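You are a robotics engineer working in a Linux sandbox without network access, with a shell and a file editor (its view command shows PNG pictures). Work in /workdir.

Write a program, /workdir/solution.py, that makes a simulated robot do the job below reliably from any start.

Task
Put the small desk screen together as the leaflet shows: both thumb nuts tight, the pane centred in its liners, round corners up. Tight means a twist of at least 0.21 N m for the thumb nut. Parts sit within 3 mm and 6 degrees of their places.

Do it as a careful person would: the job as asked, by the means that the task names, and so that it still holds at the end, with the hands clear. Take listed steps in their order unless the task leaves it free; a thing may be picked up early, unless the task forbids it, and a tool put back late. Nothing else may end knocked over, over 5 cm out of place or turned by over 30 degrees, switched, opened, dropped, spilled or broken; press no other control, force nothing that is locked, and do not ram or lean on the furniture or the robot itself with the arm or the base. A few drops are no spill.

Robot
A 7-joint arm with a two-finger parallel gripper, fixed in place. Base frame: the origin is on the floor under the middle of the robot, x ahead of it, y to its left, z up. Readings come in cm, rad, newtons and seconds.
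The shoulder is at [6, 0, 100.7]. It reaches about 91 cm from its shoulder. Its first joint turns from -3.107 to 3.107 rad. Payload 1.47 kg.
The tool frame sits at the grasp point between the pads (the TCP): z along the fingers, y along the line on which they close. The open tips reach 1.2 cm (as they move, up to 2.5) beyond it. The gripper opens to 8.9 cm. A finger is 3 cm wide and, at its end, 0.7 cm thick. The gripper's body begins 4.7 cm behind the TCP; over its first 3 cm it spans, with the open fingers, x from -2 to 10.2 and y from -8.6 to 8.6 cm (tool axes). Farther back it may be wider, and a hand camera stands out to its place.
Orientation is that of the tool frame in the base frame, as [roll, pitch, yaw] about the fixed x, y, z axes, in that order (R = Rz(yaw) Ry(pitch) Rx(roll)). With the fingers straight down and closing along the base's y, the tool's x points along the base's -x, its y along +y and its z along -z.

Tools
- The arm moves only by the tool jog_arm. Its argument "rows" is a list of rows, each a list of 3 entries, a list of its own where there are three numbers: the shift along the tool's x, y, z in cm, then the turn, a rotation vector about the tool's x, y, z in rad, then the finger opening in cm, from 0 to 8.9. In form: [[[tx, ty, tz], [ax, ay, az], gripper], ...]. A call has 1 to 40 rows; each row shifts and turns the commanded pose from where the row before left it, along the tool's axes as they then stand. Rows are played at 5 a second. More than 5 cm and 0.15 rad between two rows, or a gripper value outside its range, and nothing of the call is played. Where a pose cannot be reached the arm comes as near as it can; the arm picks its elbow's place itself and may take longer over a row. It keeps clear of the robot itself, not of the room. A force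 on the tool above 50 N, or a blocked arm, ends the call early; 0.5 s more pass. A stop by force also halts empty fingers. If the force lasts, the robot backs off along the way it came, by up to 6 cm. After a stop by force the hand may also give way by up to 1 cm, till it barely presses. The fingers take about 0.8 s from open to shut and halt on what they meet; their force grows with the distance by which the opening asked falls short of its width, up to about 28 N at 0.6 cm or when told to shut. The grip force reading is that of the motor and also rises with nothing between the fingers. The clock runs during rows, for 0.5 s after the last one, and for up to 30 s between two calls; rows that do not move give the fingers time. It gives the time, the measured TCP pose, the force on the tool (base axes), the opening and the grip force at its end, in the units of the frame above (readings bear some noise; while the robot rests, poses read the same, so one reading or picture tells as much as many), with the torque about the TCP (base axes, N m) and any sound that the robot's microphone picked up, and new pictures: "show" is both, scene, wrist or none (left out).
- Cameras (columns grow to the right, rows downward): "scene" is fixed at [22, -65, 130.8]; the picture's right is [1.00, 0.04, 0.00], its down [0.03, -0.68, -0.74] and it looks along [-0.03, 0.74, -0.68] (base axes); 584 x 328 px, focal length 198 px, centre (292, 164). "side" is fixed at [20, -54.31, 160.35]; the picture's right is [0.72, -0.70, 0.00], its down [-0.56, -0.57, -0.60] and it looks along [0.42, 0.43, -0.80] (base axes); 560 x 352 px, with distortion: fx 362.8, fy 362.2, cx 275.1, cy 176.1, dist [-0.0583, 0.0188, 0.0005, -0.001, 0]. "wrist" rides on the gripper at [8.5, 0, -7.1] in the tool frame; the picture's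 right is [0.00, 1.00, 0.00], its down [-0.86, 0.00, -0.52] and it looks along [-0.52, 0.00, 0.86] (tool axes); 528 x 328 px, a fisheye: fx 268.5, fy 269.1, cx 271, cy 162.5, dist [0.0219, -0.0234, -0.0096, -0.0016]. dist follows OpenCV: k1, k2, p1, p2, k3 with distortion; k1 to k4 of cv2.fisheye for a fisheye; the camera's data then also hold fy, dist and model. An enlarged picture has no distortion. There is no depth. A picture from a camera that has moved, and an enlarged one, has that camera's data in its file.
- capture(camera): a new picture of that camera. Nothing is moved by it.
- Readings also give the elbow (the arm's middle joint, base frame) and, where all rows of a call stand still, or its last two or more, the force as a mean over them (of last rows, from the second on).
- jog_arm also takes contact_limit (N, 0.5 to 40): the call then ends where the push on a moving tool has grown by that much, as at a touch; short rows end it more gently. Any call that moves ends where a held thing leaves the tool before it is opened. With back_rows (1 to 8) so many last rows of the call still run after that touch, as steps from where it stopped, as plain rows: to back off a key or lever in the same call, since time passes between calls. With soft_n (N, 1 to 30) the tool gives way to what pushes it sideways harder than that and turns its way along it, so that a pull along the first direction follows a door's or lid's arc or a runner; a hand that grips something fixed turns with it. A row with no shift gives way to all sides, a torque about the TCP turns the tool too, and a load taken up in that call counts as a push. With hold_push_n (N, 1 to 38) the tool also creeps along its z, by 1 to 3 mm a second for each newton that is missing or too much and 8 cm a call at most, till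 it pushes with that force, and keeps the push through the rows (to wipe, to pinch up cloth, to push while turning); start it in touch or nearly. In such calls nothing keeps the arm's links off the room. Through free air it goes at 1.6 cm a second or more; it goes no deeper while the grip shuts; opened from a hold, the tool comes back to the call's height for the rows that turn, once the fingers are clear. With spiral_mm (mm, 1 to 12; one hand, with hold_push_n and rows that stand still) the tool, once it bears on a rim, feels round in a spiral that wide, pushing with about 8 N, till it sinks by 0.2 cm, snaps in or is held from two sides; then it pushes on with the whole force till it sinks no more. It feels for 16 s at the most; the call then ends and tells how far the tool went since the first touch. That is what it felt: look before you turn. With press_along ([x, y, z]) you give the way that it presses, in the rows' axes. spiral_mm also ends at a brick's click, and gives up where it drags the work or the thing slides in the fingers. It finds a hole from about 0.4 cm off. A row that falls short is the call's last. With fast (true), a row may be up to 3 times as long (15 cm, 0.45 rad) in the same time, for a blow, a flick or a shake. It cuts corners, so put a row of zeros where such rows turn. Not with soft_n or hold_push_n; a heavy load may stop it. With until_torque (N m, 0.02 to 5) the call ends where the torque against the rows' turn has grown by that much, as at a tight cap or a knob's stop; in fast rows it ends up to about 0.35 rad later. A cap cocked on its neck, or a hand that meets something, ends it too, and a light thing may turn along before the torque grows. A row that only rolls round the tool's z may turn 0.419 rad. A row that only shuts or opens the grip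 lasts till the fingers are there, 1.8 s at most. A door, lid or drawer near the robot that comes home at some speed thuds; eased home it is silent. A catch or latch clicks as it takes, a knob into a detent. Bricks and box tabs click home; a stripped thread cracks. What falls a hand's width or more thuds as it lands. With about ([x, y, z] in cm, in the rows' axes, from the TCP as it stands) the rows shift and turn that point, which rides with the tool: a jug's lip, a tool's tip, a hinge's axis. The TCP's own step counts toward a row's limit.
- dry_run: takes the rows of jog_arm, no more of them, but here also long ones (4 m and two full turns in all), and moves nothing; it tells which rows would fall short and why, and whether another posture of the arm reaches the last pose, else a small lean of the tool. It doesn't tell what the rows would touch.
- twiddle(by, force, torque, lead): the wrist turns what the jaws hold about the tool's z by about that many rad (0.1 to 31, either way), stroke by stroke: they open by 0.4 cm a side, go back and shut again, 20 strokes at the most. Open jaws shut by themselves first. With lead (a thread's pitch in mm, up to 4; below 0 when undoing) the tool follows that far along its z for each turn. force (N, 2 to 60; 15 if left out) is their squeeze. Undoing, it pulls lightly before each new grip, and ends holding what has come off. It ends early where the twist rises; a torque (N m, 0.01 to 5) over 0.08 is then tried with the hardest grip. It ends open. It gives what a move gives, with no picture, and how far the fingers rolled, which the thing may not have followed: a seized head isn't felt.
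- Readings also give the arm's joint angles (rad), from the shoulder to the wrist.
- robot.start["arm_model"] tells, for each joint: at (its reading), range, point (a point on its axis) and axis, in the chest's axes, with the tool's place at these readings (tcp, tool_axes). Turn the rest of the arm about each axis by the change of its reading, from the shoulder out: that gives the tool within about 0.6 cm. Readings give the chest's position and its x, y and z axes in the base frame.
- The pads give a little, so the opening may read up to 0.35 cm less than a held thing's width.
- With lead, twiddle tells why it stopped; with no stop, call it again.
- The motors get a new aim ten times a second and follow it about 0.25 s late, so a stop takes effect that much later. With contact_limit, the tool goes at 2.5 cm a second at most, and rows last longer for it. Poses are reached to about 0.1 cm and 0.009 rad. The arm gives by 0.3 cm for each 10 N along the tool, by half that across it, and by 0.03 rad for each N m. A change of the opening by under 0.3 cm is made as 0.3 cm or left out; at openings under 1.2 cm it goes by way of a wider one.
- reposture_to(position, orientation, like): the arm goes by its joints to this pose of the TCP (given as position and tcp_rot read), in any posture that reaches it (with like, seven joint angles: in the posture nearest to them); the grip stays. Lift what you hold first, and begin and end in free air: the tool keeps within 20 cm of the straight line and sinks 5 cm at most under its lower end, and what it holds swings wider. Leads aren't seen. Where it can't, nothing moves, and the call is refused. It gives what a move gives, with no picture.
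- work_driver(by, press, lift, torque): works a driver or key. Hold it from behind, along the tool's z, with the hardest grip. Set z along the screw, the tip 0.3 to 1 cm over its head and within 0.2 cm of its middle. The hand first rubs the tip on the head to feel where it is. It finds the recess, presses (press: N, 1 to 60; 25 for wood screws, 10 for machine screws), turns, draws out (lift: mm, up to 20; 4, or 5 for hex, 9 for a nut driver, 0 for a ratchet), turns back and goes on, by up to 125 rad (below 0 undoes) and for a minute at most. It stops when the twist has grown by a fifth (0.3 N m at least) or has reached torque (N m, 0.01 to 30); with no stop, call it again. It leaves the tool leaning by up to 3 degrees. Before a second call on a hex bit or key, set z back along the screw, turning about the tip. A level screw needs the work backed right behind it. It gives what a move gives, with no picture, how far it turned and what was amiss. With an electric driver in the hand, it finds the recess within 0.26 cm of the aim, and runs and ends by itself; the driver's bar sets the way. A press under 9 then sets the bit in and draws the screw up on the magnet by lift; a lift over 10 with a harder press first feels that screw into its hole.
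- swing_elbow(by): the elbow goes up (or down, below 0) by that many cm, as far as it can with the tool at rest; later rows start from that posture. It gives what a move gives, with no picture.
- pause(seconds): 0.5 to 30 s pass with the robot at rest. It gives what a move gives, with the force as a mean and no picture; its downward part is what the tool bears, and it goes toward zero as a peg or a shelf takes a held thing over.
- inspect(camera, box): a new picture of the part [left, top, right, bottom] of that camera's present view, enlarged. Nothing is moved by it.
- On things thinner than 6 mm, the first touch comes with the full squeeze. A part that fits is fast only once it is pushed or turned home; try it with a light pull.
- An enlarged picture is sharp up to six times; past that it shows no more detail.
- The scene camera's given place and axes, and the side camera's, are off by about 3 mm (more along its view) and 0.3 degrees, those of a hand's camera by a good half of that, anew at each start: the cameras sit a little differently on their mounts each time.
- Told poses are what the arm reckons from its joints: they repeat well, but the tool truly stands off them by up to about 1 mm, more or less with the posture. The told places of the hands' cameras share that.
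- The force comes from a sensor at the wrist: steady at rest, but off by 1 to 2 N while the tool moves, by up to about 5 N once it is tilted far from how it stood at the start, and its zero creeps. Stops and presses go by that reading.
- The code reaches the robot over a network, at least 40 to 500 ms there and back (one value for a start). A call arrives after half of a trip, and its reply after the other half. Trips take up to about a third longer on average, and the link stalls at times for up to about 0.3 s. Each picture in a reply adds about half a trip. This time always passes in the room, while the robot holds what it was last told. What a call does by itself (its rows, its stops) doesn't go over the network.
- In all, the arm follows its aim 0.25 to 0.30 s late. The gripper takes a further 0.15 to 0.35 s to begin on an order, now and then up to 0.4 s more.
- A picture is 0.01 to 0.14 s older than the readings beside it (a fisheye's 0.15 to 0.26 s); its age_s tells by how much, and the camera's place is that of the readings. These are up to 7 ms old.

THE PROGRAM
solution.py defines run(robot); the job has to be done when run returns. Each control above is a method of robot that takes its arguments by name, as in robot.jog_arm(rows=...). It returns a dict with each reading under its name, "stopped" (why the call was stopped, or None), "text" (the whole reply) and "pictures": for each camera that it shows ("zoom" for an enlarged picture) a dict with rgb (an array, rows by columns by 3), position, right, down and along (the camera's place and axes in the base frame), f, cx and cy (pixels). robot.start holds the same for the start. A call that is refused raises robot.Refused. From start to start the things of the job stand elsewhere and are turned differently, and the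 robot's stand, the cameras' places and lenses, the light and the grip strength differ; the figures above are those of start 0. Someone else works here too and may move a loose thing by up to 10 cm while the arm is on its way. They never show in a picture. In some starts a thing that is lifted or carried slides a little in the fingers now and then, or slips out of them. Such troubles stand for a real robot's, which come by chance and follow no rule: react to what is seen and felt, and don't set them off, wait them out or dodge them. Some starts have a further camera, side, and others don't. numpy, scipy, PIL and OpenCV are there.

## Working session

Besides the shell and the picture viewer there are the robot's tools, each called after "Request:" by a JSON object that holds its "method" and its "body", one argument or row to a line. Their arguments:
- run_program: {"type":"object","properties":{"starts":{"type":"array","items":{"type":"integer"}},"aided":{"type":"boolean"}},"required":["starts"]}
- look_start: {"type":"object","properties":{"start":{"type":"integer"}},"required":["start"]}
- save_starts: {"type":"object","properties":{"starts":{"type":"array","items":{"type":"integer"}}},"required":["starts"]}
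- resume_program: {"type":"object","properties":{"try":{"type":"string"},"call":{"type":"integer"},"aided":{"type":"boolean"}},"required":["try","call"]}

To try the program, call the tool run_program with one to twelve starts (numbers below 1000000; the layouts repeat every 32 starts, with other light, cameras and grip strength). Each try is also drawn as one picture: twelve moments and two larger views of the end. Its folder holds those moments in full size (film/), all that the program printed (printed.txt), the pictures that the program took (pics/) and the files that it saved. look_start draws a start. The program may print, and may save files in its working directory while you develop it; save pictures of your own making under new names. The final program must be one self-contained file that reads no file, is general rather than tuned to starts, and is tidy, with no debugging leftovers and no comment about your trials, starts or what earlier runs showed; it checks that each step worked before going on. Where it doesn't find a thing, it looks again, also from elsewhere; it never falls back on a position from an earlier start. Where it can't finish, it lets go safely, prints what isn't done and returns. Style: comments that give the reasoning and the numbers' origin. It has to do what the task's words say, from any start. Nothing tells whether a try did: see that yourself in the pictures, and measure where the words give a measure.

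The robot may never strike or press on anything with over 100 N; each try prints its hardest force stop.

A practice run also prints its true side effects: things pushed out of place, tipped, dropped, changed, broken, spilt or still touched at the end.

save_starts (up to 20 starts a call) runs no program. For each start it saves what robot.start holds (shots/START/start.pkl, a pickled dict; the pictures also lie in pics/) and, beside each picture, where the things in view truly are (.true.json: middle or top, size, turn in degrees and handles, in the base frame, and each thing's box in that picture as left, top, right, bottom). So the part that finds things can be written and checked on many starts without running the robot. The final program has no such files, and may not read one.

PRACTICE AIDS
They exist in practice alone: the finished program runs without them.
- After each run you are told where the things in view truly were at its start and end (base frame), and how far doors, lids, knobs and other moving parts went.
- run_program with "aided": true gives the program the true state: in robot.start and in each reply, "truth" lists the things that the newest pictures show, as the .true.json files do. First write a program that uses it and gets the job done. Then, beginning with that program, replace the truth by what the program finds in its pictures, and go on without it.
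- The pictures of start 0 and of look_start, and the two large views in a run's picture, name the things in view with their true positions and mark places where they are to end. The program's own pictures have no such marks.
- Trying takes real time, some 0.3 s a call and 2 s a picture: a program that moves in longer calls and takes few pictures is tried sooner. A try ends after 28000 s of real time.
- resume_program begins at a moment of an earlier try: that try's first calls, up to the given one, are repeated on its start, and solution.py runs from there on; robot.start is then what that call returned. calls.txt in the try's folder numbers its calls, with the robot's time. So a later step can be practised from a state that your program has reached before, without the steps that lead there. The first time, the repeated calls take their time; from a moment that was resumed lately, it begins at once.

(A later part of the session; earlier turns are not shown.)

```bash
cd /workdir && cat src/b_vision.py src/c_arm.py
```

```text
# ------------------------------------------------------------------ pictures

class Picture:
    """A picture with its camera's pose. `blockers` are (shape, pose) pairs that may hide things in it."""

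    def __init__(self, data, camera, blockers=()):
        self.data, self.blockers = data, list(blockers)
        self.pose, self.eye = camera, camera[:3, 3]
        self.rgb = np.asarray(data["rgb"])
        self.size = np.array(self.rgb.shape[1::-1])
        self.focal = np.array([data["f"], data.get("fy", data["f"])])
        self.centre = np.array([data["cx"], data["cy"]])
        # A gamma of 0.6 lifts the edges of the black liners to the level of the others.
        self.tone = 255 * (self.rgb.astype(np.float32) / 255) ** np.float32(0.6)
        self.smooth = cv2.GaussianBlur(self.tone, (0, 0), 1.0)
        # Most of a picture is plain surface, so its median slope is its noise.
        steps = norm(self.smooth[1:-1:3, 2::3][:, :-1] - self.smooth[1:-1:3, :-2:3][:, :-1], 2) / 2
        self.grain = max(0.4, float(np.median(steps)))
        self.mask = np.ones(self.rgb.shape[:2], np.uint8)
        self.fields = {}

    def cover(self, shape, T):
        """Blanks out a thing in the foreground, whose strong edges belong to no part."""
        self.blockers.append((shape, T))
        for solid in shape.solids:
            hull = cv2.convexHull(self.project(carry(T, solid)).clip(-1e4, 1e4).astype(np.int32))
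            cv2.fillConvexPoly(self.mask, hull, 0)
            cv2.polylines(self.mask, [hull], True, 0, 5)

    def keep_to(self, shape):
        """Blanks out what lies over 5 px from a part's colour.

        Brass has four times as much red as blue, and the other things about as much of each. A liner
        is well under half of full brightness. A clamp is as pale as the desk, so all is kept for it.
        """
        red, _, blue = cv2.split(cv2.blur(self.rgb, (3, 3)).astype(float))
        colour = {NUT: red > 1.7 * blue + 7, LINER: red < 120, CLAMP: red >= 0}[shape]
        self.mask &= cv2.dilate(colour.astype(np.uint8), np.ones((11, 11)))

    def ignore(self, shape, T):
        """Blanks out the edges of a thing that is known, so that they draw no search to them."""
        for pixel in self.edges(shape, T)[1]:
            cv2.circle(self.mask, tuple(pixel.astype(int).tolist()), 4, 0, -1)

    def project(self, points, camera=None):
        """Pixels of points in the base frame. A whole view is a fisheye's, an enlarged one undistorted."""
        camera = self.pose if camera is None else camera
        local = (np.asarray(points, float) - camera[:3, 3]) @ camera[:3, :3]
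        xy, z = local[..., :2], local[..., 2:]
        if self.data.get("model") == "fisheye":
            r, k = norm(xy, -1)[..., None].clip(1e-9), self.data["dist"]
            a = np.arctan2(r, z)
            xy = xy / r * a * (1 + k[0] * a ** 2 + k[1] * a ** 4 + k[2] * a ** 6 + k[3] * a ** 8)
        else:
            xy = xy / z.clip(1e-3)
        return xy * self.focal + self.centre

    def scale(self, point):
        """Pixels per cm at a point."""
        return self.focal[0] / norm(point - self.eye)

    def sight_axes(self, T):
        """Two level axes and the sight line to a pose: along that, its picture only grows or shrinks."""
        return [*LEVEL, (T[:3, 3] - self.eye) / norm(T[:3, 3] - self.eye)]

    def clear(self, points):
        """Which points lie in the picture and are not hidden by a blocker, grown by 0.2 cm."""
        pixels = self.project(points)
        free = ((pixels > 3) & (pixels < self.size - 4)).all(1)
        for shape, T in self.blockers:
            back = inv(T)
            free &= ~shape.hides(carry(back, points), carry(back, self.eye), 0.2)
        return free

    def edges(self, shape, T, cull=True):
        """The shape's edge samples that should show: points (own frame), pixels and normals,
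        and what part of its whole outline they are. Without `cull` only the shape itself hides any."""
        whole = shape.outline(carry(inv(T), self.eye))
        chosen = whole[self.clear(carry(T, shape.points[whole]))] if cull else whole
        points = shape.points[chosen]
        pixels = self.project(carry(T, points))
        along = self.project(carry(T, points + 0.02 * shape.tangents[chosen])) - pixels
        length = norm(along, 1)
        # An edge that is seen nearly end-on has no direction in the picture.
        keep = length > 0.3 * 0.02 * self.scale(carry(T, shape.middle))
        normals = along[keep, ::-1] * (-1, 1) / length[keep, None]
        return points[keep], pixels[keep], normals, len(chosen) / max(1, len(whole))

    def field(self, blur):
        """Edge strength (0 to 1) times the edge's doubled angle, as two channels.

        Doubling makes it blind to which side is brighter, which on metal changes with the light.
        """
        blur = max(0.7, round(blur * 2) / 2)
        if blur not in self.fields:
            inner = min(blur, 1.5)
            tone = cv2.GaussianBlur(self.tone, (0, 0), inner)
            gx, gy = cv2.Sobel(tone, -1, 1, 0) / 8, cv2.Sobel(tone, -1, 0, 1) / 8
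            xx, yy, xy = (gx * gx).sum(2), (gy * gy).sum(2), (gx * gy).sum(2)
            total = xx + yy + (2 + 2 * self.grain) ** 2
            field = np.dstack([(xx - yy) / total, 2 * xy / total])
            self.fields[blur] = cv2.GaussianBlur(field * self.mask[..., None], (0, 0), blur)
        return self.fields[blur]

    def find_edges(self, pixels, normals, span):
        """Along each normal, the offset (px) of the best edge within `span`, and its contrast."""
        offsets = np.arange(-np.ceil(span) - 1, np.ceil(span) + 1.1, 0.5)
        line = pixels[:, None] + offsets[None, :, None] * normals[:, None]
        aside = (normals[:, ::-1] * (-1.5, 1.5))[:, None]
        profile = sum(lookup(self.smooth, line + k * aside) for k in (-1, 0, 1)) / 3
        slope = norm(profile[:, 2:] - profile[:, :-2], 2)
        offsets = offsets[2:-2]
        peak = (slope[:, 1:-1] >= slope[:, :-2]) & (slope[:, 1:-1] > slope[:, 2:])
        merit = np.sqrt(slope[:, 1:-1]) * peak * np.exp(-(offsets / span) ** 2)
        best, row = merit.argmax(1), np.arange(len(pixels))
        before, at, after = (slope[row, best + k] for k in range(3))
        shift = 0.25 * (before - after) / np.minimum(before - 2 * at + after, -1e-6)
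        return offsets[best] + shift.clip(-0.25, 0.25), at * peak[row, best] * lookup(self.mask, pixels[None])[0]


def lookup(image, pixels, border=cv2.BORDER_REPLICATE):
    pixels = pixels.astype(np.float32)
    return cv2.remap(image, pixels[..., 0], pixels[..., 1], cv2.INTER_LINEAR, borderMode=border)


def nudged(T, pivot, step):
    """T shifted by step[:3] and turned by step[3:] about `pivot`, all in T's own frame."""
    return T @ pose(pivot + step[:3], step[3:]) @ pose(-pivot)


def scan(shape, starts, pictures, shifts, step, wide=False):
    """Edge agreement of each pose in `starts` under each of `shifts` (base frame).

    In a `wide` scan the shifts are so long that what is hidden at the start says nothing of the rest.
    """
    scores = np.zeros((len(starts), len(shifts)))
    for row, T in zip(scores, starts):
        count = 0
        for picture in pictures:
            points, _, normals, part = picture.edges(shape, T, not wide)
            if len(points) < 10:
                continue
            some = np.linspace(0, len(points) - 1, min(80 if wide else 150, len(points))).astype(int)
            nx, ny = normals[some].T
            field = picture.field(0.45 * step * picture.scale(carry(T, shape.middle)))
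            found = lookup(field, picture.project(carry(T, points[some])[None] + shifts[:, None]),
                           cv2.BORDER_CONSTANT)
            row += min(1, 1.5 * part) * (found[..., 0] @ (nx * nx - ny * ny) + found[..., 1] @ (2 * nx * ny))
            count += len(some)
        row /= count + 10
    return scores


def grid(axes, spans, step):
    """Shifts on a grid along the given axes, each out to its span."""
    ranges = [np.arange(-np.floor(s / step), np.floor(s / step) + 0.5) * step for s in spans]
    return np.stack(np.meshgrid(*ranges), -1).reshape(-1, len(spans)) @ np.asarray(axes, float)


# A fitted pose, and the share of its edge samples in view that lie on edges of the pictures.
Fit = collections.namedtuple("Fit", "pose share")


def refine(shape, T, pictures, slack, span=0.2, prior=None, pivot=None):
    """Moves the pose until the shape's edges lie on those of the pictures.

    `slack` holds the six spreads (cm, rad; in the shape's frame, about `pivot`) by which the pose
    may differ from `prior`. The search narrows from `span` cm to two pixels.
    """
    pivot = shape.middle if pivot is None else np.asarray(pivot, float)
    prior = T if prior is None else prior
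    stiffness = 1 / np.asarray(slack, float)
    hits = count = 0
    for narrowing in (1, 0.7, 0.5, 0.35, 0.25, 0.15, 0):
        slopes, gaps, weights, hits, count = [], [], [], 0, 0
        for picture in pictures:
            points, pixels, normals, _ = picture.edges(shape, T)
            if len(points) < 5:
                continue
            reach = max(2.0, narrowing * span * picture.scale(carry(T, pivot)))
            gap, contrast = picture.find_edges(pixels, normals, reach)
            trust = contrast ** 2 / (contrast ** 2 + (2 + 2 * picture.grain) ** 2)
            moved = [picture.project(carry(nudged(T, pivot, 1e-4 * e), points)) for e in np.eye(6)]
            slopes.append(np.stack([((m - pixels) * normals).sum(1) / 1e-4 for m in moved], 1) / reach)
            gaps.append(gap / reach)
            weights.append(trust)
            hits += ((abs(gap) < 1.5) & (contrast > 1 + 2.5 * picture.grain)).sum()
            count += len(points)
        if count < 10:
            return Fit(T, 0.0)
        J, gap, trust = np.vstack(slopes), np.concatenate(gaps), np.concatenate(weights)
        off = inv(prior @ pose(pivot)) @ T @ pose(pivot)
        off = np.r_[off[:3, 3], rotvec(off)]
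        step = np.zeros(6)
        for _ in range(4):
            # Neighbouring samples err alike, so all of them count as about 30 readings.
            w = trust / (1 + ((gap - J @ step) / 0.35) ** 2) * min(1, 30 / count) / 0.25 ** 2
            step = np.linalg.solve(J.T @ (J * w[:, None]) + np.diag(stiffness ** 2),
                                   J.T @ (w * gap) - stiffness ** 2 * off)
        T = nudged(T, pivot, step)
    return Fit(T, hits / count)


def locate(shape, starts, pictures, shifts, step, slack, tries=3, pivot=None):
    """The best fit that grows out of the best few cells of a scan."""
    scores = scan(shape, starts, pictures, shifts, step)
    fits = []
    for _ in range(tries):
        i, j = np.unravel_index(scores.argmax(), scores.shape)
        if scores[i, j] < -1:
            break
        fits.append(refine(shape, pose(shifts[j]) @ starts[i], pictures, slack, 1.5 * step, pivot=pivot))
        scores[max(0, i - 1):i + 2, norm(shifts - shifts[j], 1) < 2.1 * step] = -2
    return max(fits, key=lambda fit: fit.share)


def in_view(shape, fit, pictures):
    """The fit, marked down if under two thirds of it show: a sliver matches any straight line."""
    shown = max(picture.edges(shape, fit.pose)[3] for picture in pictures)
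    return Fit(fit.pose, fit.share * min(1, 1.5 * shown))


def tilt_to_fit(shape, T, pictures, step):
    """The fit of a part that may lean on something: it is tilted every way for as long as that gains."""
    fit = Fit(T, 0.0)
    axes = [axis / norm(axis) for axis in grid(np.eye(3), (1, 1, 1), 1) if axis.any()]
    for _ in range(5):
        middle = carry(fit.pose, shape.middle)
        starts = [fit.pose] + [swung(fit.pose, middle, angle * axis) for angle in (0.15, 0.32, 0.5) for axis in axes]
        new = in_view(shape, locate(shape, starts, pictures, grid(np.eye(3), [4.1 * step] * 3, step), step,
                                    (1, 1, 1, 0.3, 0.3, 0.3), 6), pictures)
        if new.share < fit.share + 0.01:
            break
        fit = new
    # With so much freedom a chance fit scores about 0.1 more.
    return Fit(fit.pose, fit.share - 0.1)


def turned(shape, T, angles):
    """T turned about the vertical through the shape's middle by each of the angles."""
    return [swung(T, carry(T, shape.middle), UP * a) for a in angles]


def search(shape, rests, pictures, centre, spans, step, turns, slack, tries=10):
    """Fits of a shape anywhere on a level rectangle, the best first, one for each place.

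    `rests` are its ways to lie at the origin, and each may be turned by up to `turns` rad.
    Which edges show depends on the place, so the rectangle is scanned tile by tile.
    """
    angles = np.linspace(0, turns, int(turns * shape.radius / (1.3 * step)) + 1, endpoint=False)
    poses = [pose(turn=UP * a) @ rest for rest in rests for a in angles]
    half = int(min(10, 7 / step))
    shifts = grid(LEVEL, ((half + 0.1) * step,) * 2, step)
    counts = np.ceil(np.asarray(spans) / ((half + 0.5) * step))
    cells = []
    for tile in np.ndindex(*counts.astype(int)):
        origin = centre + (tile - (counts - 1) / 2) * (2 * half + 1) * step @ LEVEL
        scores = scan(shape, [pose(origin) @ T for T in poses], pictures, shifts, step, wide=True)
        cells += [(scores[i, j], origin + shifts[j], poses[i]) for j, i in enumerate(scores.argmax(0))]
    cells.sort(key=lambda cell: -cell[0])
    places, fits = [], []
    for _, place, T in cells:
        if len(places) < tries and all(norm(place - other) > 2.1 * step for other in places):
            places.append(place)
            # The scan is too coarse to tell a thing's front from its back: try both.
            near = [a + b for a in (0, np.pi) if a < turns or not a
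                    for b in np.array([-0.6, 0, 0.6] if turns else [0]) * step / shape.radius]
            fit = locate(shape, turned(shape, pose(place) @ T, near), pictures,
                         grid(LEVEL, (step, step), step / 2), step / 2, slack, 2)
            fits.append(in_view(shape, fit, pictures))
    kept = []
    for fit in sorted(fits, key=lambda fit: -fit.share):
        if all(norm(carry(fit.pose, shape.middle) - carry(other.pose, shape.middle)) > 0.6 * shape.radius
               for other in kept):
            kept.append(fit)
    return kept


# ------------------------------------------------------------------ the arm

OPEN = 8.9


class Arm:
    """Moves the tool to poses of the base frame and takes pictures with the hand's camera."""

    def __init__(self, robot):
        self.robot = robot
        self.opening = OPEN
        self.note(robot.start)
        self.aim = self.tool.copy()
        told = robot.start["pictures"]["wrist"]
        axes = np.array([told["right"], told["down"], told["along"]], float).T
        self.lens = Picture(told, pose(told["position"], rotvec(axes)))
        self.mount = inv(self.tool) @ self.lens.pose
        model = robot.start["arm_model"]
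        joints, tcp = np.array(model["point"]), np.array(model["tcp"])
        self.shoulder = np.array(robot.start["chest position"]) + joints[1]
        self.span = norm(joints[3] - joints[1]) + norm(joints[5] - joints[3])
        wrist = np.array(model["tool_axes"]) @ (joints[5] - tcp)
        self.wrist_aside, self.wrist_back = norm(wrist[:2]), -wrist[2]

    def note(self, reply):
        self.reply = reply
        self.tool = np.eye(4)
        self.tool[:3, :3] = Rotation.from_euler("xyz", reply["tcp_rot"]).as_matrix()
        self.tool[:3, 3] = reply["position"]
        self.width = reply["width"]
        self.force = np.array(reply["wrist_force"], float)
        return reply

    def spare(self, T):
        """Reach left over at a pose (cm). The wrist circles the tool's axis, and takes the
        place on that circle that is nearest to the shoulder."""
        s = carry(inv(T), self.shoulder)
        return self.span - np.hypot(norm(s[:2]) - self.wrist_aside, s[2] + self.wrist_back)

    def wind(self, T):
        """The last joint's angle from its end of travel, 0 to 2 pi. It is the side of the tool on
        which the elbow lies, and that stands about 25 cm above the shoulder."""
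        elbow = carry(inv(T), self.shoulder + 25 * UP)
        return np.arctan2(elbow[1], elbow[0]) % FULL

    def bearing(self, T):
        return np.arctan2(T[1, 3] - self.shoulder[1], T[0, 3] - self.shoulder[0])

    def reaches(self, T, lift, spare=0.7):
        """Whether a pose, and the place `lift` above it, are in reach with room for corrections."""
        return min(self.spare(T), self.spare(raised(T, lift))) > spare

    def leaning(self, T, point, lift):
        """T leaned toward the robot about `point`, as little as its reach needs and 0.1 rad at most."""
        axis = pose(turn=UP * self.bearing(T))[:3, 1]
        poses = [swung(T, point, -axis * tilt) for tilt in np.arange(0, 0.101, 0.005)]
        return next((T for T in poses if self.reaches(T, lift, 0.45)), poses[-1])

    def within_reach(self, T, spare):
        """T drawn in toward the robot, on its level, until that much reach is left over."""
        inward = pose(-0.1 * np.array([np.cos(self.bearing(T)), np.sin(self.bearing(T)), 0]))
        for _ in range(400):
            if self.spare(T) >= spare:
                break
            T = inward @ T
        return T

    def path(self, start, goal, step, wind=None):
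        """Poses on the way to `goal`, straight as far as the reach allows, with a soft start and stop.

        The hand turns the way round that keeps the last joint in its range, or that arrives at
        `wind`. A small turn may overrun the range; the arm makes up for that with its elbow.
        """
        now = np.pi - self.reply["joint angles"][6]
        now += wrap(self.wind(start) - now)
        if wind is None:
            turn = wrap(self.wind(goal) - now)
            wind = now + turn if abs(turn) < 0.3 and abs(now + turn - np.pi) < np.pi + 0.3 else self.wind(goal)
        rough = wind - now + wrap(self.bearing(goal) - self.bearing(start))
        yaw = rough + wrap(heading(goal @ inv(start)) - rough)
        tilt = rotvec(inv(start) @ pose(turn=(0, 0, -yaw)) @ goal)
        shift = goal[:3, 3] - start[:3, 3]
        # 0.11 rad a row, sped up by 0.3 in mid-way, stays under the limit of 0.15 rad.
        count = int(np.ceil(max(norm(shift) / step, (abs(yaw) + norm(tilt)) / 0.11, 1)))
        spare = min(1.0, self.spare(start), self.spare(goal)) - 0.05
        poses = []
        for t in np.arange(1, count + 1) / count:
            t -= 0.3 * np.sin(2 * np.pi * t) / (2 * np.pi)
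            T = pose(turn=(0, 0, yaw * t)) @ start @ pose(turn=tilt * t)
            T[:3, 3] = start[:3, 3] + shift * t
            poses.append(self.within_reach(T, spare))
        return poses

    def play(self, poses, **options):
        """Plays a list of poses. True if all were played, False if a touch ended it."""
        for first in range(0, len(poses), 40):
            rows = []
            for T in poses[first:first + 40]:
                row = inv(self.aim) @ T
                rows.append([row[:3, 3].tolist(), rotvec(row).tolist(), self.opening])
                self.aim = T
            reply = self.note(self.robot.jog_arm(rows=rows, **options))
            if "out of reach" in reply["text"]:
                self.aim = self.tool.copy()
                raise Trouble("the arm fell short of a pose")
            if reply["stopped"]:
                self.aim = self.tool.copy()
                if "left the tool" in reply["stopped"]:
                    raise Trouble("the part slipped out of the fingers")
                return False
        return True

    def move(self, goal, via=(), wind=None, guard=None):
        """A move through free air; with `guard` it is slow, and a push of that many N ends it."""
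        options = {"contact_limit": guard} if guard else {}
        for T in [*via, goal]:
            if self.spare(T) < 0.15:
                raise Trouble("a pose is out of reach")
            poses = self.path(self.aim, T, 0.5 if guard else 3.0, wind)
            if not self.play(poses + poses[-1:] * (T is goal), **options):
                raise Trouble("a move was stopped: %s" % self.reply["stopped"])
        # Rows are relative, so keep the reckoned aim tied to the readings. These scatter round
        # the aim by up to 0.1 cm; only a part of so small a difference is taken over.
        off = inv(self.aim) @ self.tool
        part = 1.0 if norm(off[:3, 3]) > 0.25 or norm(rotvec(off)) > 0.02 else 0.25
        self.aim = self.aim @ pose(part * off[:3, 3], part * rotvec(off))

    def settle(self, goal, point):
        """Comes closer to `goal` than a plain move: `point` (tool frame) to within 0.3 mm sideways.

        The arm ignores steps under 0.1 cm, so each correction is made as a hop from above.
        """
        wanted = carry(goal, point)
        self.move(raised(goal, 0.25), guard=8)
        self.play([pose(wanted - carry(raised(self.tool, -0.25), point)) @ raised(self.aim, -0.25)] * 2)
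        for _ in range(3):
            miss, turn = wanted - carry(self.tool, point), rotvec(goal @ inv(self.tool))
            log('   settle', miss, np.degrees(turn))  # DEV
            if norm(miss[:2]) < 0.03 and abs(turn[2]) < 0.004:
                break
            aim = swung(pose(0.7 * miss) @ self.aim, wanted, 0.7 * turn)
            self.play([raised(aim, 0.25), aim, aim])

    def feel(self, depth, limit):
        """Goes down by `depth`, or until it is pushed back by `limit` N; short rows stop gently."""
        count = int(np.ceil(depth / 0.15))
        self.play([raised(self.aim, -depth * k / count) for k in range(1, count + 1)], contact_limit=limit)

    def grip(self, opening):
        self.opening = float(min(opening, OPEN))
        self.play([self.aim] * 2)
        return self.width

    def rise(self, height, guard=None):
        """Goes straight up by `height`, or as far as the reach allows."""
        while height > 0.2 and self.spare(raised(self.aim, height)) < 0.3:
            height -= 0.2
        if height > 0.2:
            self.move(raised(self.aim, height), guard=guard)

    def unwind(self):
        """Moves close to the robot can wind the first and third joints up against each other, and a
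        steep lean can flip the wrist. The arm then goes by its joints to a plain posture, high up."""
        angles = self.reply["joint angles"]
        if abs(angles[2]) < 1.3 and abs(angles[4]) < 1.8 and angles[5] > -0.3:
            return
        with contextlib.suppress(Trouble):
            self.rise(8)
            self.move(self.within_reach(raised(self.aim, self.shoulder[2] + 10 - self.aim[2, 3]), 20))
        bearing = self.bearing(self.tool)
        T = grasp(self.tool[:3, 3], bearing, OPEN)
        with contextlib.suppress(self.robot.Refused):
            self.note(self.robot.reposture_to(
                position=T[:3, 3].tolist(), like=[bearing, 0, 0, 1.8, 0, 1.5, 0],
                orientation=Rotation.from_matrix(T[:3, :3]).as_euler("xyz").tolist()))
            self.aim = self.tool.copy()

    def calibrate(self):
        """Finds the camera's true place on the hand from the open fingers. True if they were seen well."""
        picture = Picture(self.robot.capture(camera="wrist")["pictures"]["wrist"], self.tool @ self.mount)
        fit = locate(finger_outline(self.width), [self.tool], [picture], grid(np.eye(3), (0.9, 0.9, 0.9), 0.1),
                     0.1, (0.3, 0.3, 0.3, 0.003, 0.003, 0.003))
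        log('CAL', ps(inv(self.tool) @ fit.pose), fit.share)  # DEV
        if fit.share > 0.75:
            self.mount = inv(fit.pose) @ picture.pose
        return fit.share > 0.75

    def picture(self, points=None, blockers=()):
        """The hand camera's whole view, or the part of it round `points`, enlarged."""
        if points is None:
            data = self.robot.capture(camera="wrist")["pictures"]["wrist"]
        else:
            pixels = self.lens.project(points, self.tool @ self.mount)
            low, high = pixels.min(0), pixels.max(0)
            # 88 px is a sixth of the width, past which enlarging shows no more.
            half = np.clip((high - low).max() / 2, 44, self.lens.size.min() // 2)
            middle = np.clip((low + high) / 2, half, self.lens.size - half)
            frame = [int(v) for v in (*(middle - half), *(middle + half))]
            data = self.robot.inspect(camera="wrist", box=frame)["pictures"]["zoom"]
        picture = Picture(data, self.tool @ self.mount, blockers)
        picture.tool, picture.width = self.tool, self.width  # DEV
        picture.cover(fingers(round(self.width, 1)), self.tool)
        return picture
```

```bash
cd /workdir && cat src/d_scene.py
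```

```text
# ------------------------------------------------------------------ finding things

DESK = 75.0  # a standard desk's height
# How far a fit may stray from its start (cm, rad): a thing on a level top, and one that may lie askew.
RESTING = (2, 2, 0.25, 0.004, 0.004, 0.3)
FALLEN = (1, 1, 0.5, 0.08, 0.08, 0.3)
# Shares of an outline that lie on edges: a right fit has 0.8 to 1, a chance one seldom over 0.65.
# From very near even a bevel counts as a missed edge, so there a low share has to do.
POSSIBLE, LIKELY, SURE, VERY_SURE = 0.45, 0.55, 0.68, 0.78
# How far a part may slide down between the pads and still be held: about half of the depth of its grasp.
SLIDE = {CLAMP: 3.0, NUT: 0.6, LINER: 1.0, PANE: 2.5}


class Thing:
    def __init__(self, shape, T):
        self.shape, self.pose = shape, T
        self.middle = carry(T, shape.middle)


def search_step(shape):
    """The scan's step for a small part: about as wide as the gaps between its edges."""
    return 0.6 if shape is CLAMP else 0.3


class Scene:
    """What is known of the desk, and the ways to look at it and to move over it."""

    def __init__(self, arm):
        self.arm = arm
        self.plate = self.tray = self.pane = None
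        self.backdrop = np.inf
        self.loose = []
        self.mounted = []  # (shape, pose on the plate)
        self.placed = None  # a part that was put in and has yet to pass its check
        self.load = None  # its pose is that of the tool in the held part's frame
        self.last_place = {}  # for each shape, where such a part was last missed or let go

    def assembly(self):
        return joined(PLATE.name, [(PLATE, np.eye(4))] + self.mounted)

    def unmounted(self):
        held = self.load is not None and self.load.shape is PANE
        return [thing for thing in (*self.loose, self.placed, None if held else self.pane) if thing]

    def known(self):
        things = self.unmounted()
        if self.plate is not None:
            things += [Thing(shape, self.plate @ T) for shape, T in [(PLATE, np.eye(4))] + self.mounted]
            things.append(Thing(RIM, self.tray))
        return things

    def free_poses(self, shape, rests):
        """(drawback, pose) pairs for a part in one of its `rests`, on the tray or on the desk toward the plate.

        Best are those with 3 cm of room all round, and near the robot, where it can take the part in any way.
        """
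        between = (self.tray[:3, 3] + self.plate[:3, 3]) / 2 - (5, 0, 0)
        spots = np.vstack([carry(self.tray, grid(LEVEL, (6, 6), 3)), between + grid(LEVEL, (8, 16), 4)])
        spots[:, 2] = self.tray[2, 3]
        for thing in self.known():
            spots = spots[thing.shape.distance(carry(inv(thing.pose), spots)) > 2.5]
        spots[:, 2] -= TRAY_FLOOR * (TRAY.distance(carry(inv(self.tray), spots)) > 1)
        poses = [pose(spot) @ rest for spot in spots for rest in rests]
        gaps = [self.gap([(shape, T)]) for T in poses]
        return [(0.3 * max(0, 3 - gap) + 0.02 * norm(T[:3, 3] - self.arm.shoulder), T)
                for gap, T in zip(gaps, poses) if gap > 1]

    # ---- moving about

    def hand(self, tool, opening):
        """The shapes that move with the tool, each with its pose; a load also where it may slide to."""
        shapes = [(fingers(round(opening, 1)), tool), (BODY, tool)]
        if self.load:
            shape, T = self.load.shape, tool @ inv(self.load.pose)
            shapes += [(shape, T), (shape, raised(T, -SLIDE[shape]))]
        return shapes

    def gap(self, parts, but=None):
        """Distance from (shape, pose) pairs, which lie within 25 cm of the first, to the nearest known thing."""
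        points = [carry(thing.pose, thing.shape.points[::3]) for thing in self.known()
                  if thing is not but and norm(thing.middle - parts[0][1][:3, 3]) < thing.shape.radius + 25]
        if not points:
            return np.inf
        return min(shape.distance(carry(inv(T), np.vstack(points))).min() for shape, T in parts)

    def room(self, tool, opening, but=None):
        """That distance for the hand at this pose, with its load."""
        return self.gap(self.hand(tool, opening), but)

    def in_front(self, tool):
        """Whether the hand stays clear of the leaflet and the other things behind the work."""
        return carry(tool, BODY.corners)[:, 0].max() < self.backdrop

    def travel(self, goal, wind=None):
        """Goes to `goal` up, across and down.

        A load is carried as low as the things on the way allow, where a fall harms least: 2 cm clears
        the tray's rim and the plate, 4 cm the studs, 9.5 cm the clamps with their liners, 22.5 cm the pane.
        """
        arm = self.arm
        if not self.load:
            arm.unwind()
        for height in (2, 4, 6, 9.5, 22.5) if self.load else (9.5, 22.5):
            ends = []
            for T in (arm.aim, goal):
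                low = min(lowest(*part) for part in self.hand(T, arm.width))
                ends.append(arm.within_reach(raised(T, max(0, DESK + height - low)), 0.4))
            if min(self.room(T, arm.width) for T in arm.path(*ends, 2.0, wind)) > 0.8:
                break
        if self.load: log('   carry at', height)  # DEV
        if norm(ends[0][:3, 3] - arm.aim[:3, 3]) > 0.3:
            arm.move(ends[0])
        arm.move(ends[1], wind=wind)
        if norm(ends[1][:3, 3] - goal[:3, 3]) > 0.1:
            arm.move(goal, guard=8)

    def view(self, target, distance, side=None, slant=0.0, aside=0.0):
        """Aims the camera at `target` from the bearing `side`, `slant` off the vertical, then steps `aside`.

        It looks from nearer to the robot where that is out of reach, from farther out where the wrist
        would meet the robot's own base, and from higher where there is no room.
        """
        arm = self.arm
        if not self.load:
            # The fingers show in the picture: they are kept out of the target's way.
            arm.opening = 1.5 if aside else OPEN
        outward = arm.bearing(pose(target))
        way = pose(turn=UP * (outward if side is None else side))
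        eye = target + carry(way, (distance * np.sin(slant), 0, distance * np.cos(slant)))
        outside = np.array([np.cos(outward), np.sin(outward), 0])
        if side is None:
            eye = eye + outside * max(0, 40 - (eye - arm.shoulder) @ outside)
        for _ in range(60):
            along = (target - eye) / norm(target - eye)
            right = np.cross(along, way[:3, 0])
            right /= norm(right)
            camera = pose(eye)
            camera[:3, :3] = np.c_[right, np.cross(along, right), along]
            tool = camera @ pose((aside, 0, 0)) @ inv(arm.mount)
            if arm.spare(tool) < 1.0:
                eye = eye - outside - 0.3 * UP
            elif min(self.room(tool, opening) for opening in (arm.opening, OPEN)) < 2.0:
                eye = eye + 2 * UP
            else:
                break
        self.travel(tool)

    def picture(self, points=None, blockers=()):
        """A picture, with what the hand holds among the things that hide others."""
        return self.arm.picture(points, [*blockers, *self.hand(self.arm.tool, OPEN)[2:3]])

    # ---- the big things

    def sweep(self, first):
        """Wide pictures of the places `first`, then of the desk within reach, each with its middle.

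        Some look across from the side, since the upright pane is only a line from above.
        """
        views = [(place, None) for place in first]
        for bearing, across in ((0, 0), (-0.65, 1), (0.5, 0), (-0.4, 0), (0.6, -1), (-0.9, 1), (0, 1), (0.9, 0)):
            place = self.arm.shoulder + (70 if across else 57) * np.array([np.cos(bearing), np.sin(bearing), 0])
            views.append((place, bearing + across * 2.2 if across else None))
        for place, side in views:
            target = np.r_[place[:2], DESK]
            if side is None:
                self.view(target, 42)
            else:
                self.view(target + 6 * UP, 42, side, 0.65)
            yield target, self.picture()

    def find_big(self, shapes, first=()):
        """Poses of big things; each is found in a wide picture and confirmed from another place."""
        found = {}
        for target, wide in self.sweep(first):
            for shape in shapes:
                if shape in found:
                    continue
                turns = np.pi if shape in (TRAY, PANE) else FULL
                # The pane's rack holds it 1.2 cm over the desk, and the plate has 0.2 cm feet.
                rest = pose(UP * {PANE: 1.2, TRAY: 0}.get(shape, 0.2))
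                fit = search(shape, [rest], [wide], target, (28, 34), 1.5, turns, RESTING, 6)[0]
                show(shape.name, wide, (shape, fit))  # DEV
                if fit.share > SURE:
                    fit = self.confirm(shape, fit.pose)
                    if fit.share > VERY_SURE:
                        found[shape] = fit.pose
            if len(found) == len(shapes):
                return [found[shape] for shape in shapes]
        raise Lost("not found: " + ", ".join(shape.name for shape in shapes if shape not in found))

    def facing(self, T):
        """The bearing of that side of an upright pane which is turned to the robot's front."""
        front = np.r_[self.arm.shoulder[:2] + (30, 0), 0] - T[:3, 3]
        return heading(T) + QUARTER * np.sign(T[:2, 1] @ front[:2])

    def confirm(self, shape, T):
        """The fit of a big thing near the pose T, in a closer picture."""
        if shape is PANE:
            self.view(carry(T, shape.middle), 34, self.facing(T), 0.7)
        else:
            self.view(carry(T, shape.middle), 33)
        picture = self.picture(shape.frame(T, 1.5),
                               [(thing.shape, thing.pose) for thing in self.unmounted() if thing.shape is not shape])
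        starts = turned(shape, T, [-0.04, 0, 0.04] + [np.pi] * (shape not in (TRAY, PANE)))
        axes = picture.sight_axes(T)
        fit = locate(shape, starts, [picture], grid(axes, (1.7, 1.7, 0.9), 0.4), 0.4, RESTING)
        # A finer pass gets off a fit that has taken an edge for its neighbour.
        fine = locate(shape, [fit.pose], [picture], grid(axes, (0.7, 0.7, 1.3), 0.2), 0.2, RESTING)
        if fine.share > fit.share + 0.03:
            fit = fine
        show(shape.name, picture, (shape, fit))  # DEV
        return fit

    def find_again(self, shape, T):
        """The pose of a big thing that stood at T and may have been moved since."""
        fit = self.confirm(shape, T)
        return fit.pose if fit.share > VERY_SURE else self.find_big([shape], [T[:3, 3]] * (shape is not PANE))[0]

    def survey(self):
        """Sets the camera right, and finds the plate, the pane, and the tray with the small parts."""
        if not any(self.arm.calibrate() for _ in self.sweep(())):
            raise Trouble("the camera does not show the fingers")
        self.plate, tray, pane = self.find_big([PLATE, TRAY, PANE])
        self.pane = Thing(PANE, pane)
        # The leaflet is propped up a hand's width behind the plate, which is 12 cm deep.
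        self.backdrop = self.plate[0, 3] + 14
        self.last_place = dict.fromkeys(RESTS, tray[:3, 3])
        self.survey_tray(tray)

    def survey_tray(self, tray=None):
        """Finds the parts that stand on the tray, and first the tray itself unless its pose is given."""
        if tray is None:
            self.loose = [thing for thing in self.loose
                          if TRAY.distance(carry(inv(self.tray), [thing.pose[:3, 3]]))[0] > 1]
            tray = self.find_again(TRAY, raised(self.tray, -TRAY_FLOOR))
        # The plate's small details tell the desk's height better than the rim does.
        self.tray = flat(*tray[:2, 3], self.plate[2, 3] - 0.2 + TRAY_FLOOR, heading(tray))
        self.view(self.tray[:3, 3], 30)
        picture = self.picture(TRAY.frame(self.tray, 1))
        for shape, ((upright, period), *_) in RESTS.items():
            if self.missing(shape):
                fits = search(shape, [upright], [picture], self.tray[:3, 3], (14, 14), search_step(shape), period,
                              RESTING)
                show(shape.name, picture, *[(shape, f) for f in fits[:2]])  # DEV
                for thing in (Thing(shape, fit.pose) for fit in fits if fit.share > VERY_SURE):
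                    # One that was just missed or dropped may not stand upright: a hunt looks closer.
                    doubtful = norm((thing.middle - self.last_place[shape])[:2]) < 2.5
                    if self.missing(shape) and self.is_new(shape, thing.pose) and not doubtful:
                        self.loose.append(thing)

    def missing(self, shape):
        """How many of the two parts of this shape are not accounted for."""
        return 2 - sum(thing.shape is shape for thing in (*self.known(), self.load) if thing)

    # ---- small parts that were moved or have fallen

    def loose_ones(self, shape):
        """The loose parts of a shape. One that is missing is looked for first: it may lie in the way."""
        if self.missing(shape):
            self.hunt(shape)
        things = [thing for thing in self.loose if thing.shape is shape]
        if not things:
            raise Lost("no %s was found" % shape.name)
        return things

    def forget(self, thing):
        """Strikes a loose part off the list; if it goes missing, the search starts at its place."""
        self.loose.remove(thing)
        self.last_place[thing.shape] = thing.middle

    def hunt(self, shape):
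        examined = []
        for share, place in self.sightings(shape):
            # A place is examined anew only for a clearly better sighting.
            if all(norm((place - other)[:2]) > 2 or share > before + 0.1 for before, other in examined):
                examined.append((share, place))
                fit = self.examine(shape, place)
                if fit and fit.share > SURE:
                    # So small a lean is the fit's own error.
                    T = flat(*fit.pose[:3, 3], heading(fit.pose)) if lean(fit.pose) < 0.06 else fit.pose
                    self.loose.insert(0, Thing(shape, T))
                    return

    def sightings(self, shape):
        """(share, place) pairs where a part may lie: its last place, then whatever looks like it in views
        of 28 cm squares round there, of the tray and the plate, and farther and farther off."""
        near = self.last_place[shape]
        yield POSSIBLE, near
        rings = [near + circle(radius, 0, n=n) for radius, n in ((18, 5), (36, 9))]
        for x, y, _ in (near, self.tray[:3, 3], self.plate[:3, 3], *rings[0], *rings[1]):
            centre = np.array([x, y, self.tray[2, 3]])
            if not self.on_desk(centre):
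                continue
            self.view(centre, 30)
            picture = self.picture(centre + box(-14, 14, -14, 14, 0, 1))
            for thing in self.known():
                picture.ignore(thing.shape, thing.pose)
            for rests in (RESTS[shape][:1], RESTS[shape][1:]):
                fits = self.unknown(shape, [picture], centre, 14, rests)
                show('hunt', picture, *[(shape, f) for f in fits[:2]])  # DEV
                yield from ((fit.share, carry(fit.pose, shape.middle)) for fit in fits[:2] if fit.share > LIKELY)

    def unknown(self, shape, pictures, centre, span, rests):
        """Fits round `centre` that are not those of known things, the best first."""
        for picture in pictures:
            picture.keep_to(shape)
        fits = [fit for rest, period in rests for fit in search(
            shape, [rest], pictures, centre, (span, span), search_step(shape), period, FALLEN, 2 + span // 2)]
        return sorted((fit for fit in fits if self.is_new(shape, fit.pose)), key=lambda fit: -fit.share)

    def on_desk(self, point):
        """Whether a point is over the work area, the strip of 36 cm between the desk's edge and the leaflet."""
        return self.backdrop - 36 < point[0] < self.backdrop + 3 and point[2] > self.tray[2, 3] - 1.2

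    def is_new(self, shape, T):
        """Whether a part could lie at T: on the desk, not in a known thing, nor on the edges of its twin."""
        for thing in self.known():
            margin, most = (0.5, 0.4) if thing.shape is shape else (-0.3, 0.15)
            if np.mean(thing.shape.distance(carry(inv(thing.pose) @ T, shape.points)) < margin) > most:
                return False
        return self.on_desk(np.r_[carry(T, shape.middle)[:2], lowest(shape, T)])

    def examine(self, shape, place):
        """The best fit within 4 cm of a place, in close pictures from the left and the right.

        The two views tell the height, too: the part may lie on the desk, the tray, the plate or a
        clamp's flange, or stand on a stud or in a slot.
        """
        centre = np.r_[place[:2], self.tray[2, 3]]
        near = [(thing.shape, thing.pose) for thing in self.known()
                if thing.shape in SLIDE and norm(thing.middle - centre) < 12]
        pictures = []
        for aside in (7, -7):
            # The hand is turned alike for both, so that the camera's error is the same in them.
            self.view(centre + UP, 23, aside=aside)
            reach = 4 + shape.radius
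            pictures.append(self.picture(centre + box(-reach, reach, -reach, reach, 0, 4), near))
        rests = [(raised(rest, height), period) for rest, period in RESTS[shape] for height in (-0.1, 0.7)]
        if norm((centre - self.plate[:3, 3])[:2]) < PLATE.radius:
            upright, period = RESTS[shape][0]
            rests += [(raised(upright, height), period) for height in (1.4, 2.1, 3.2, 5.0, 6.2)]
        fits = self.unknown(shape, pictures, centre, 4, rests)
        if fits and fits[0].share < VERY_SURE:
            tilted = [tilt_to_fit(shape, fit.pose, pictures, search_step(shape) / 2) for fit in fits[:5]]
            fits += [fit for fit in tilted if self.is_new(shape, fit.pose)]
        for picture in pictures: show('examine', picture, *[(shape, f) for f in sorted(fits, key=lambda f: -f.share)[:1]])  # DEV
        return max(fits, key=lambda fit: fit.share, default=None)
```

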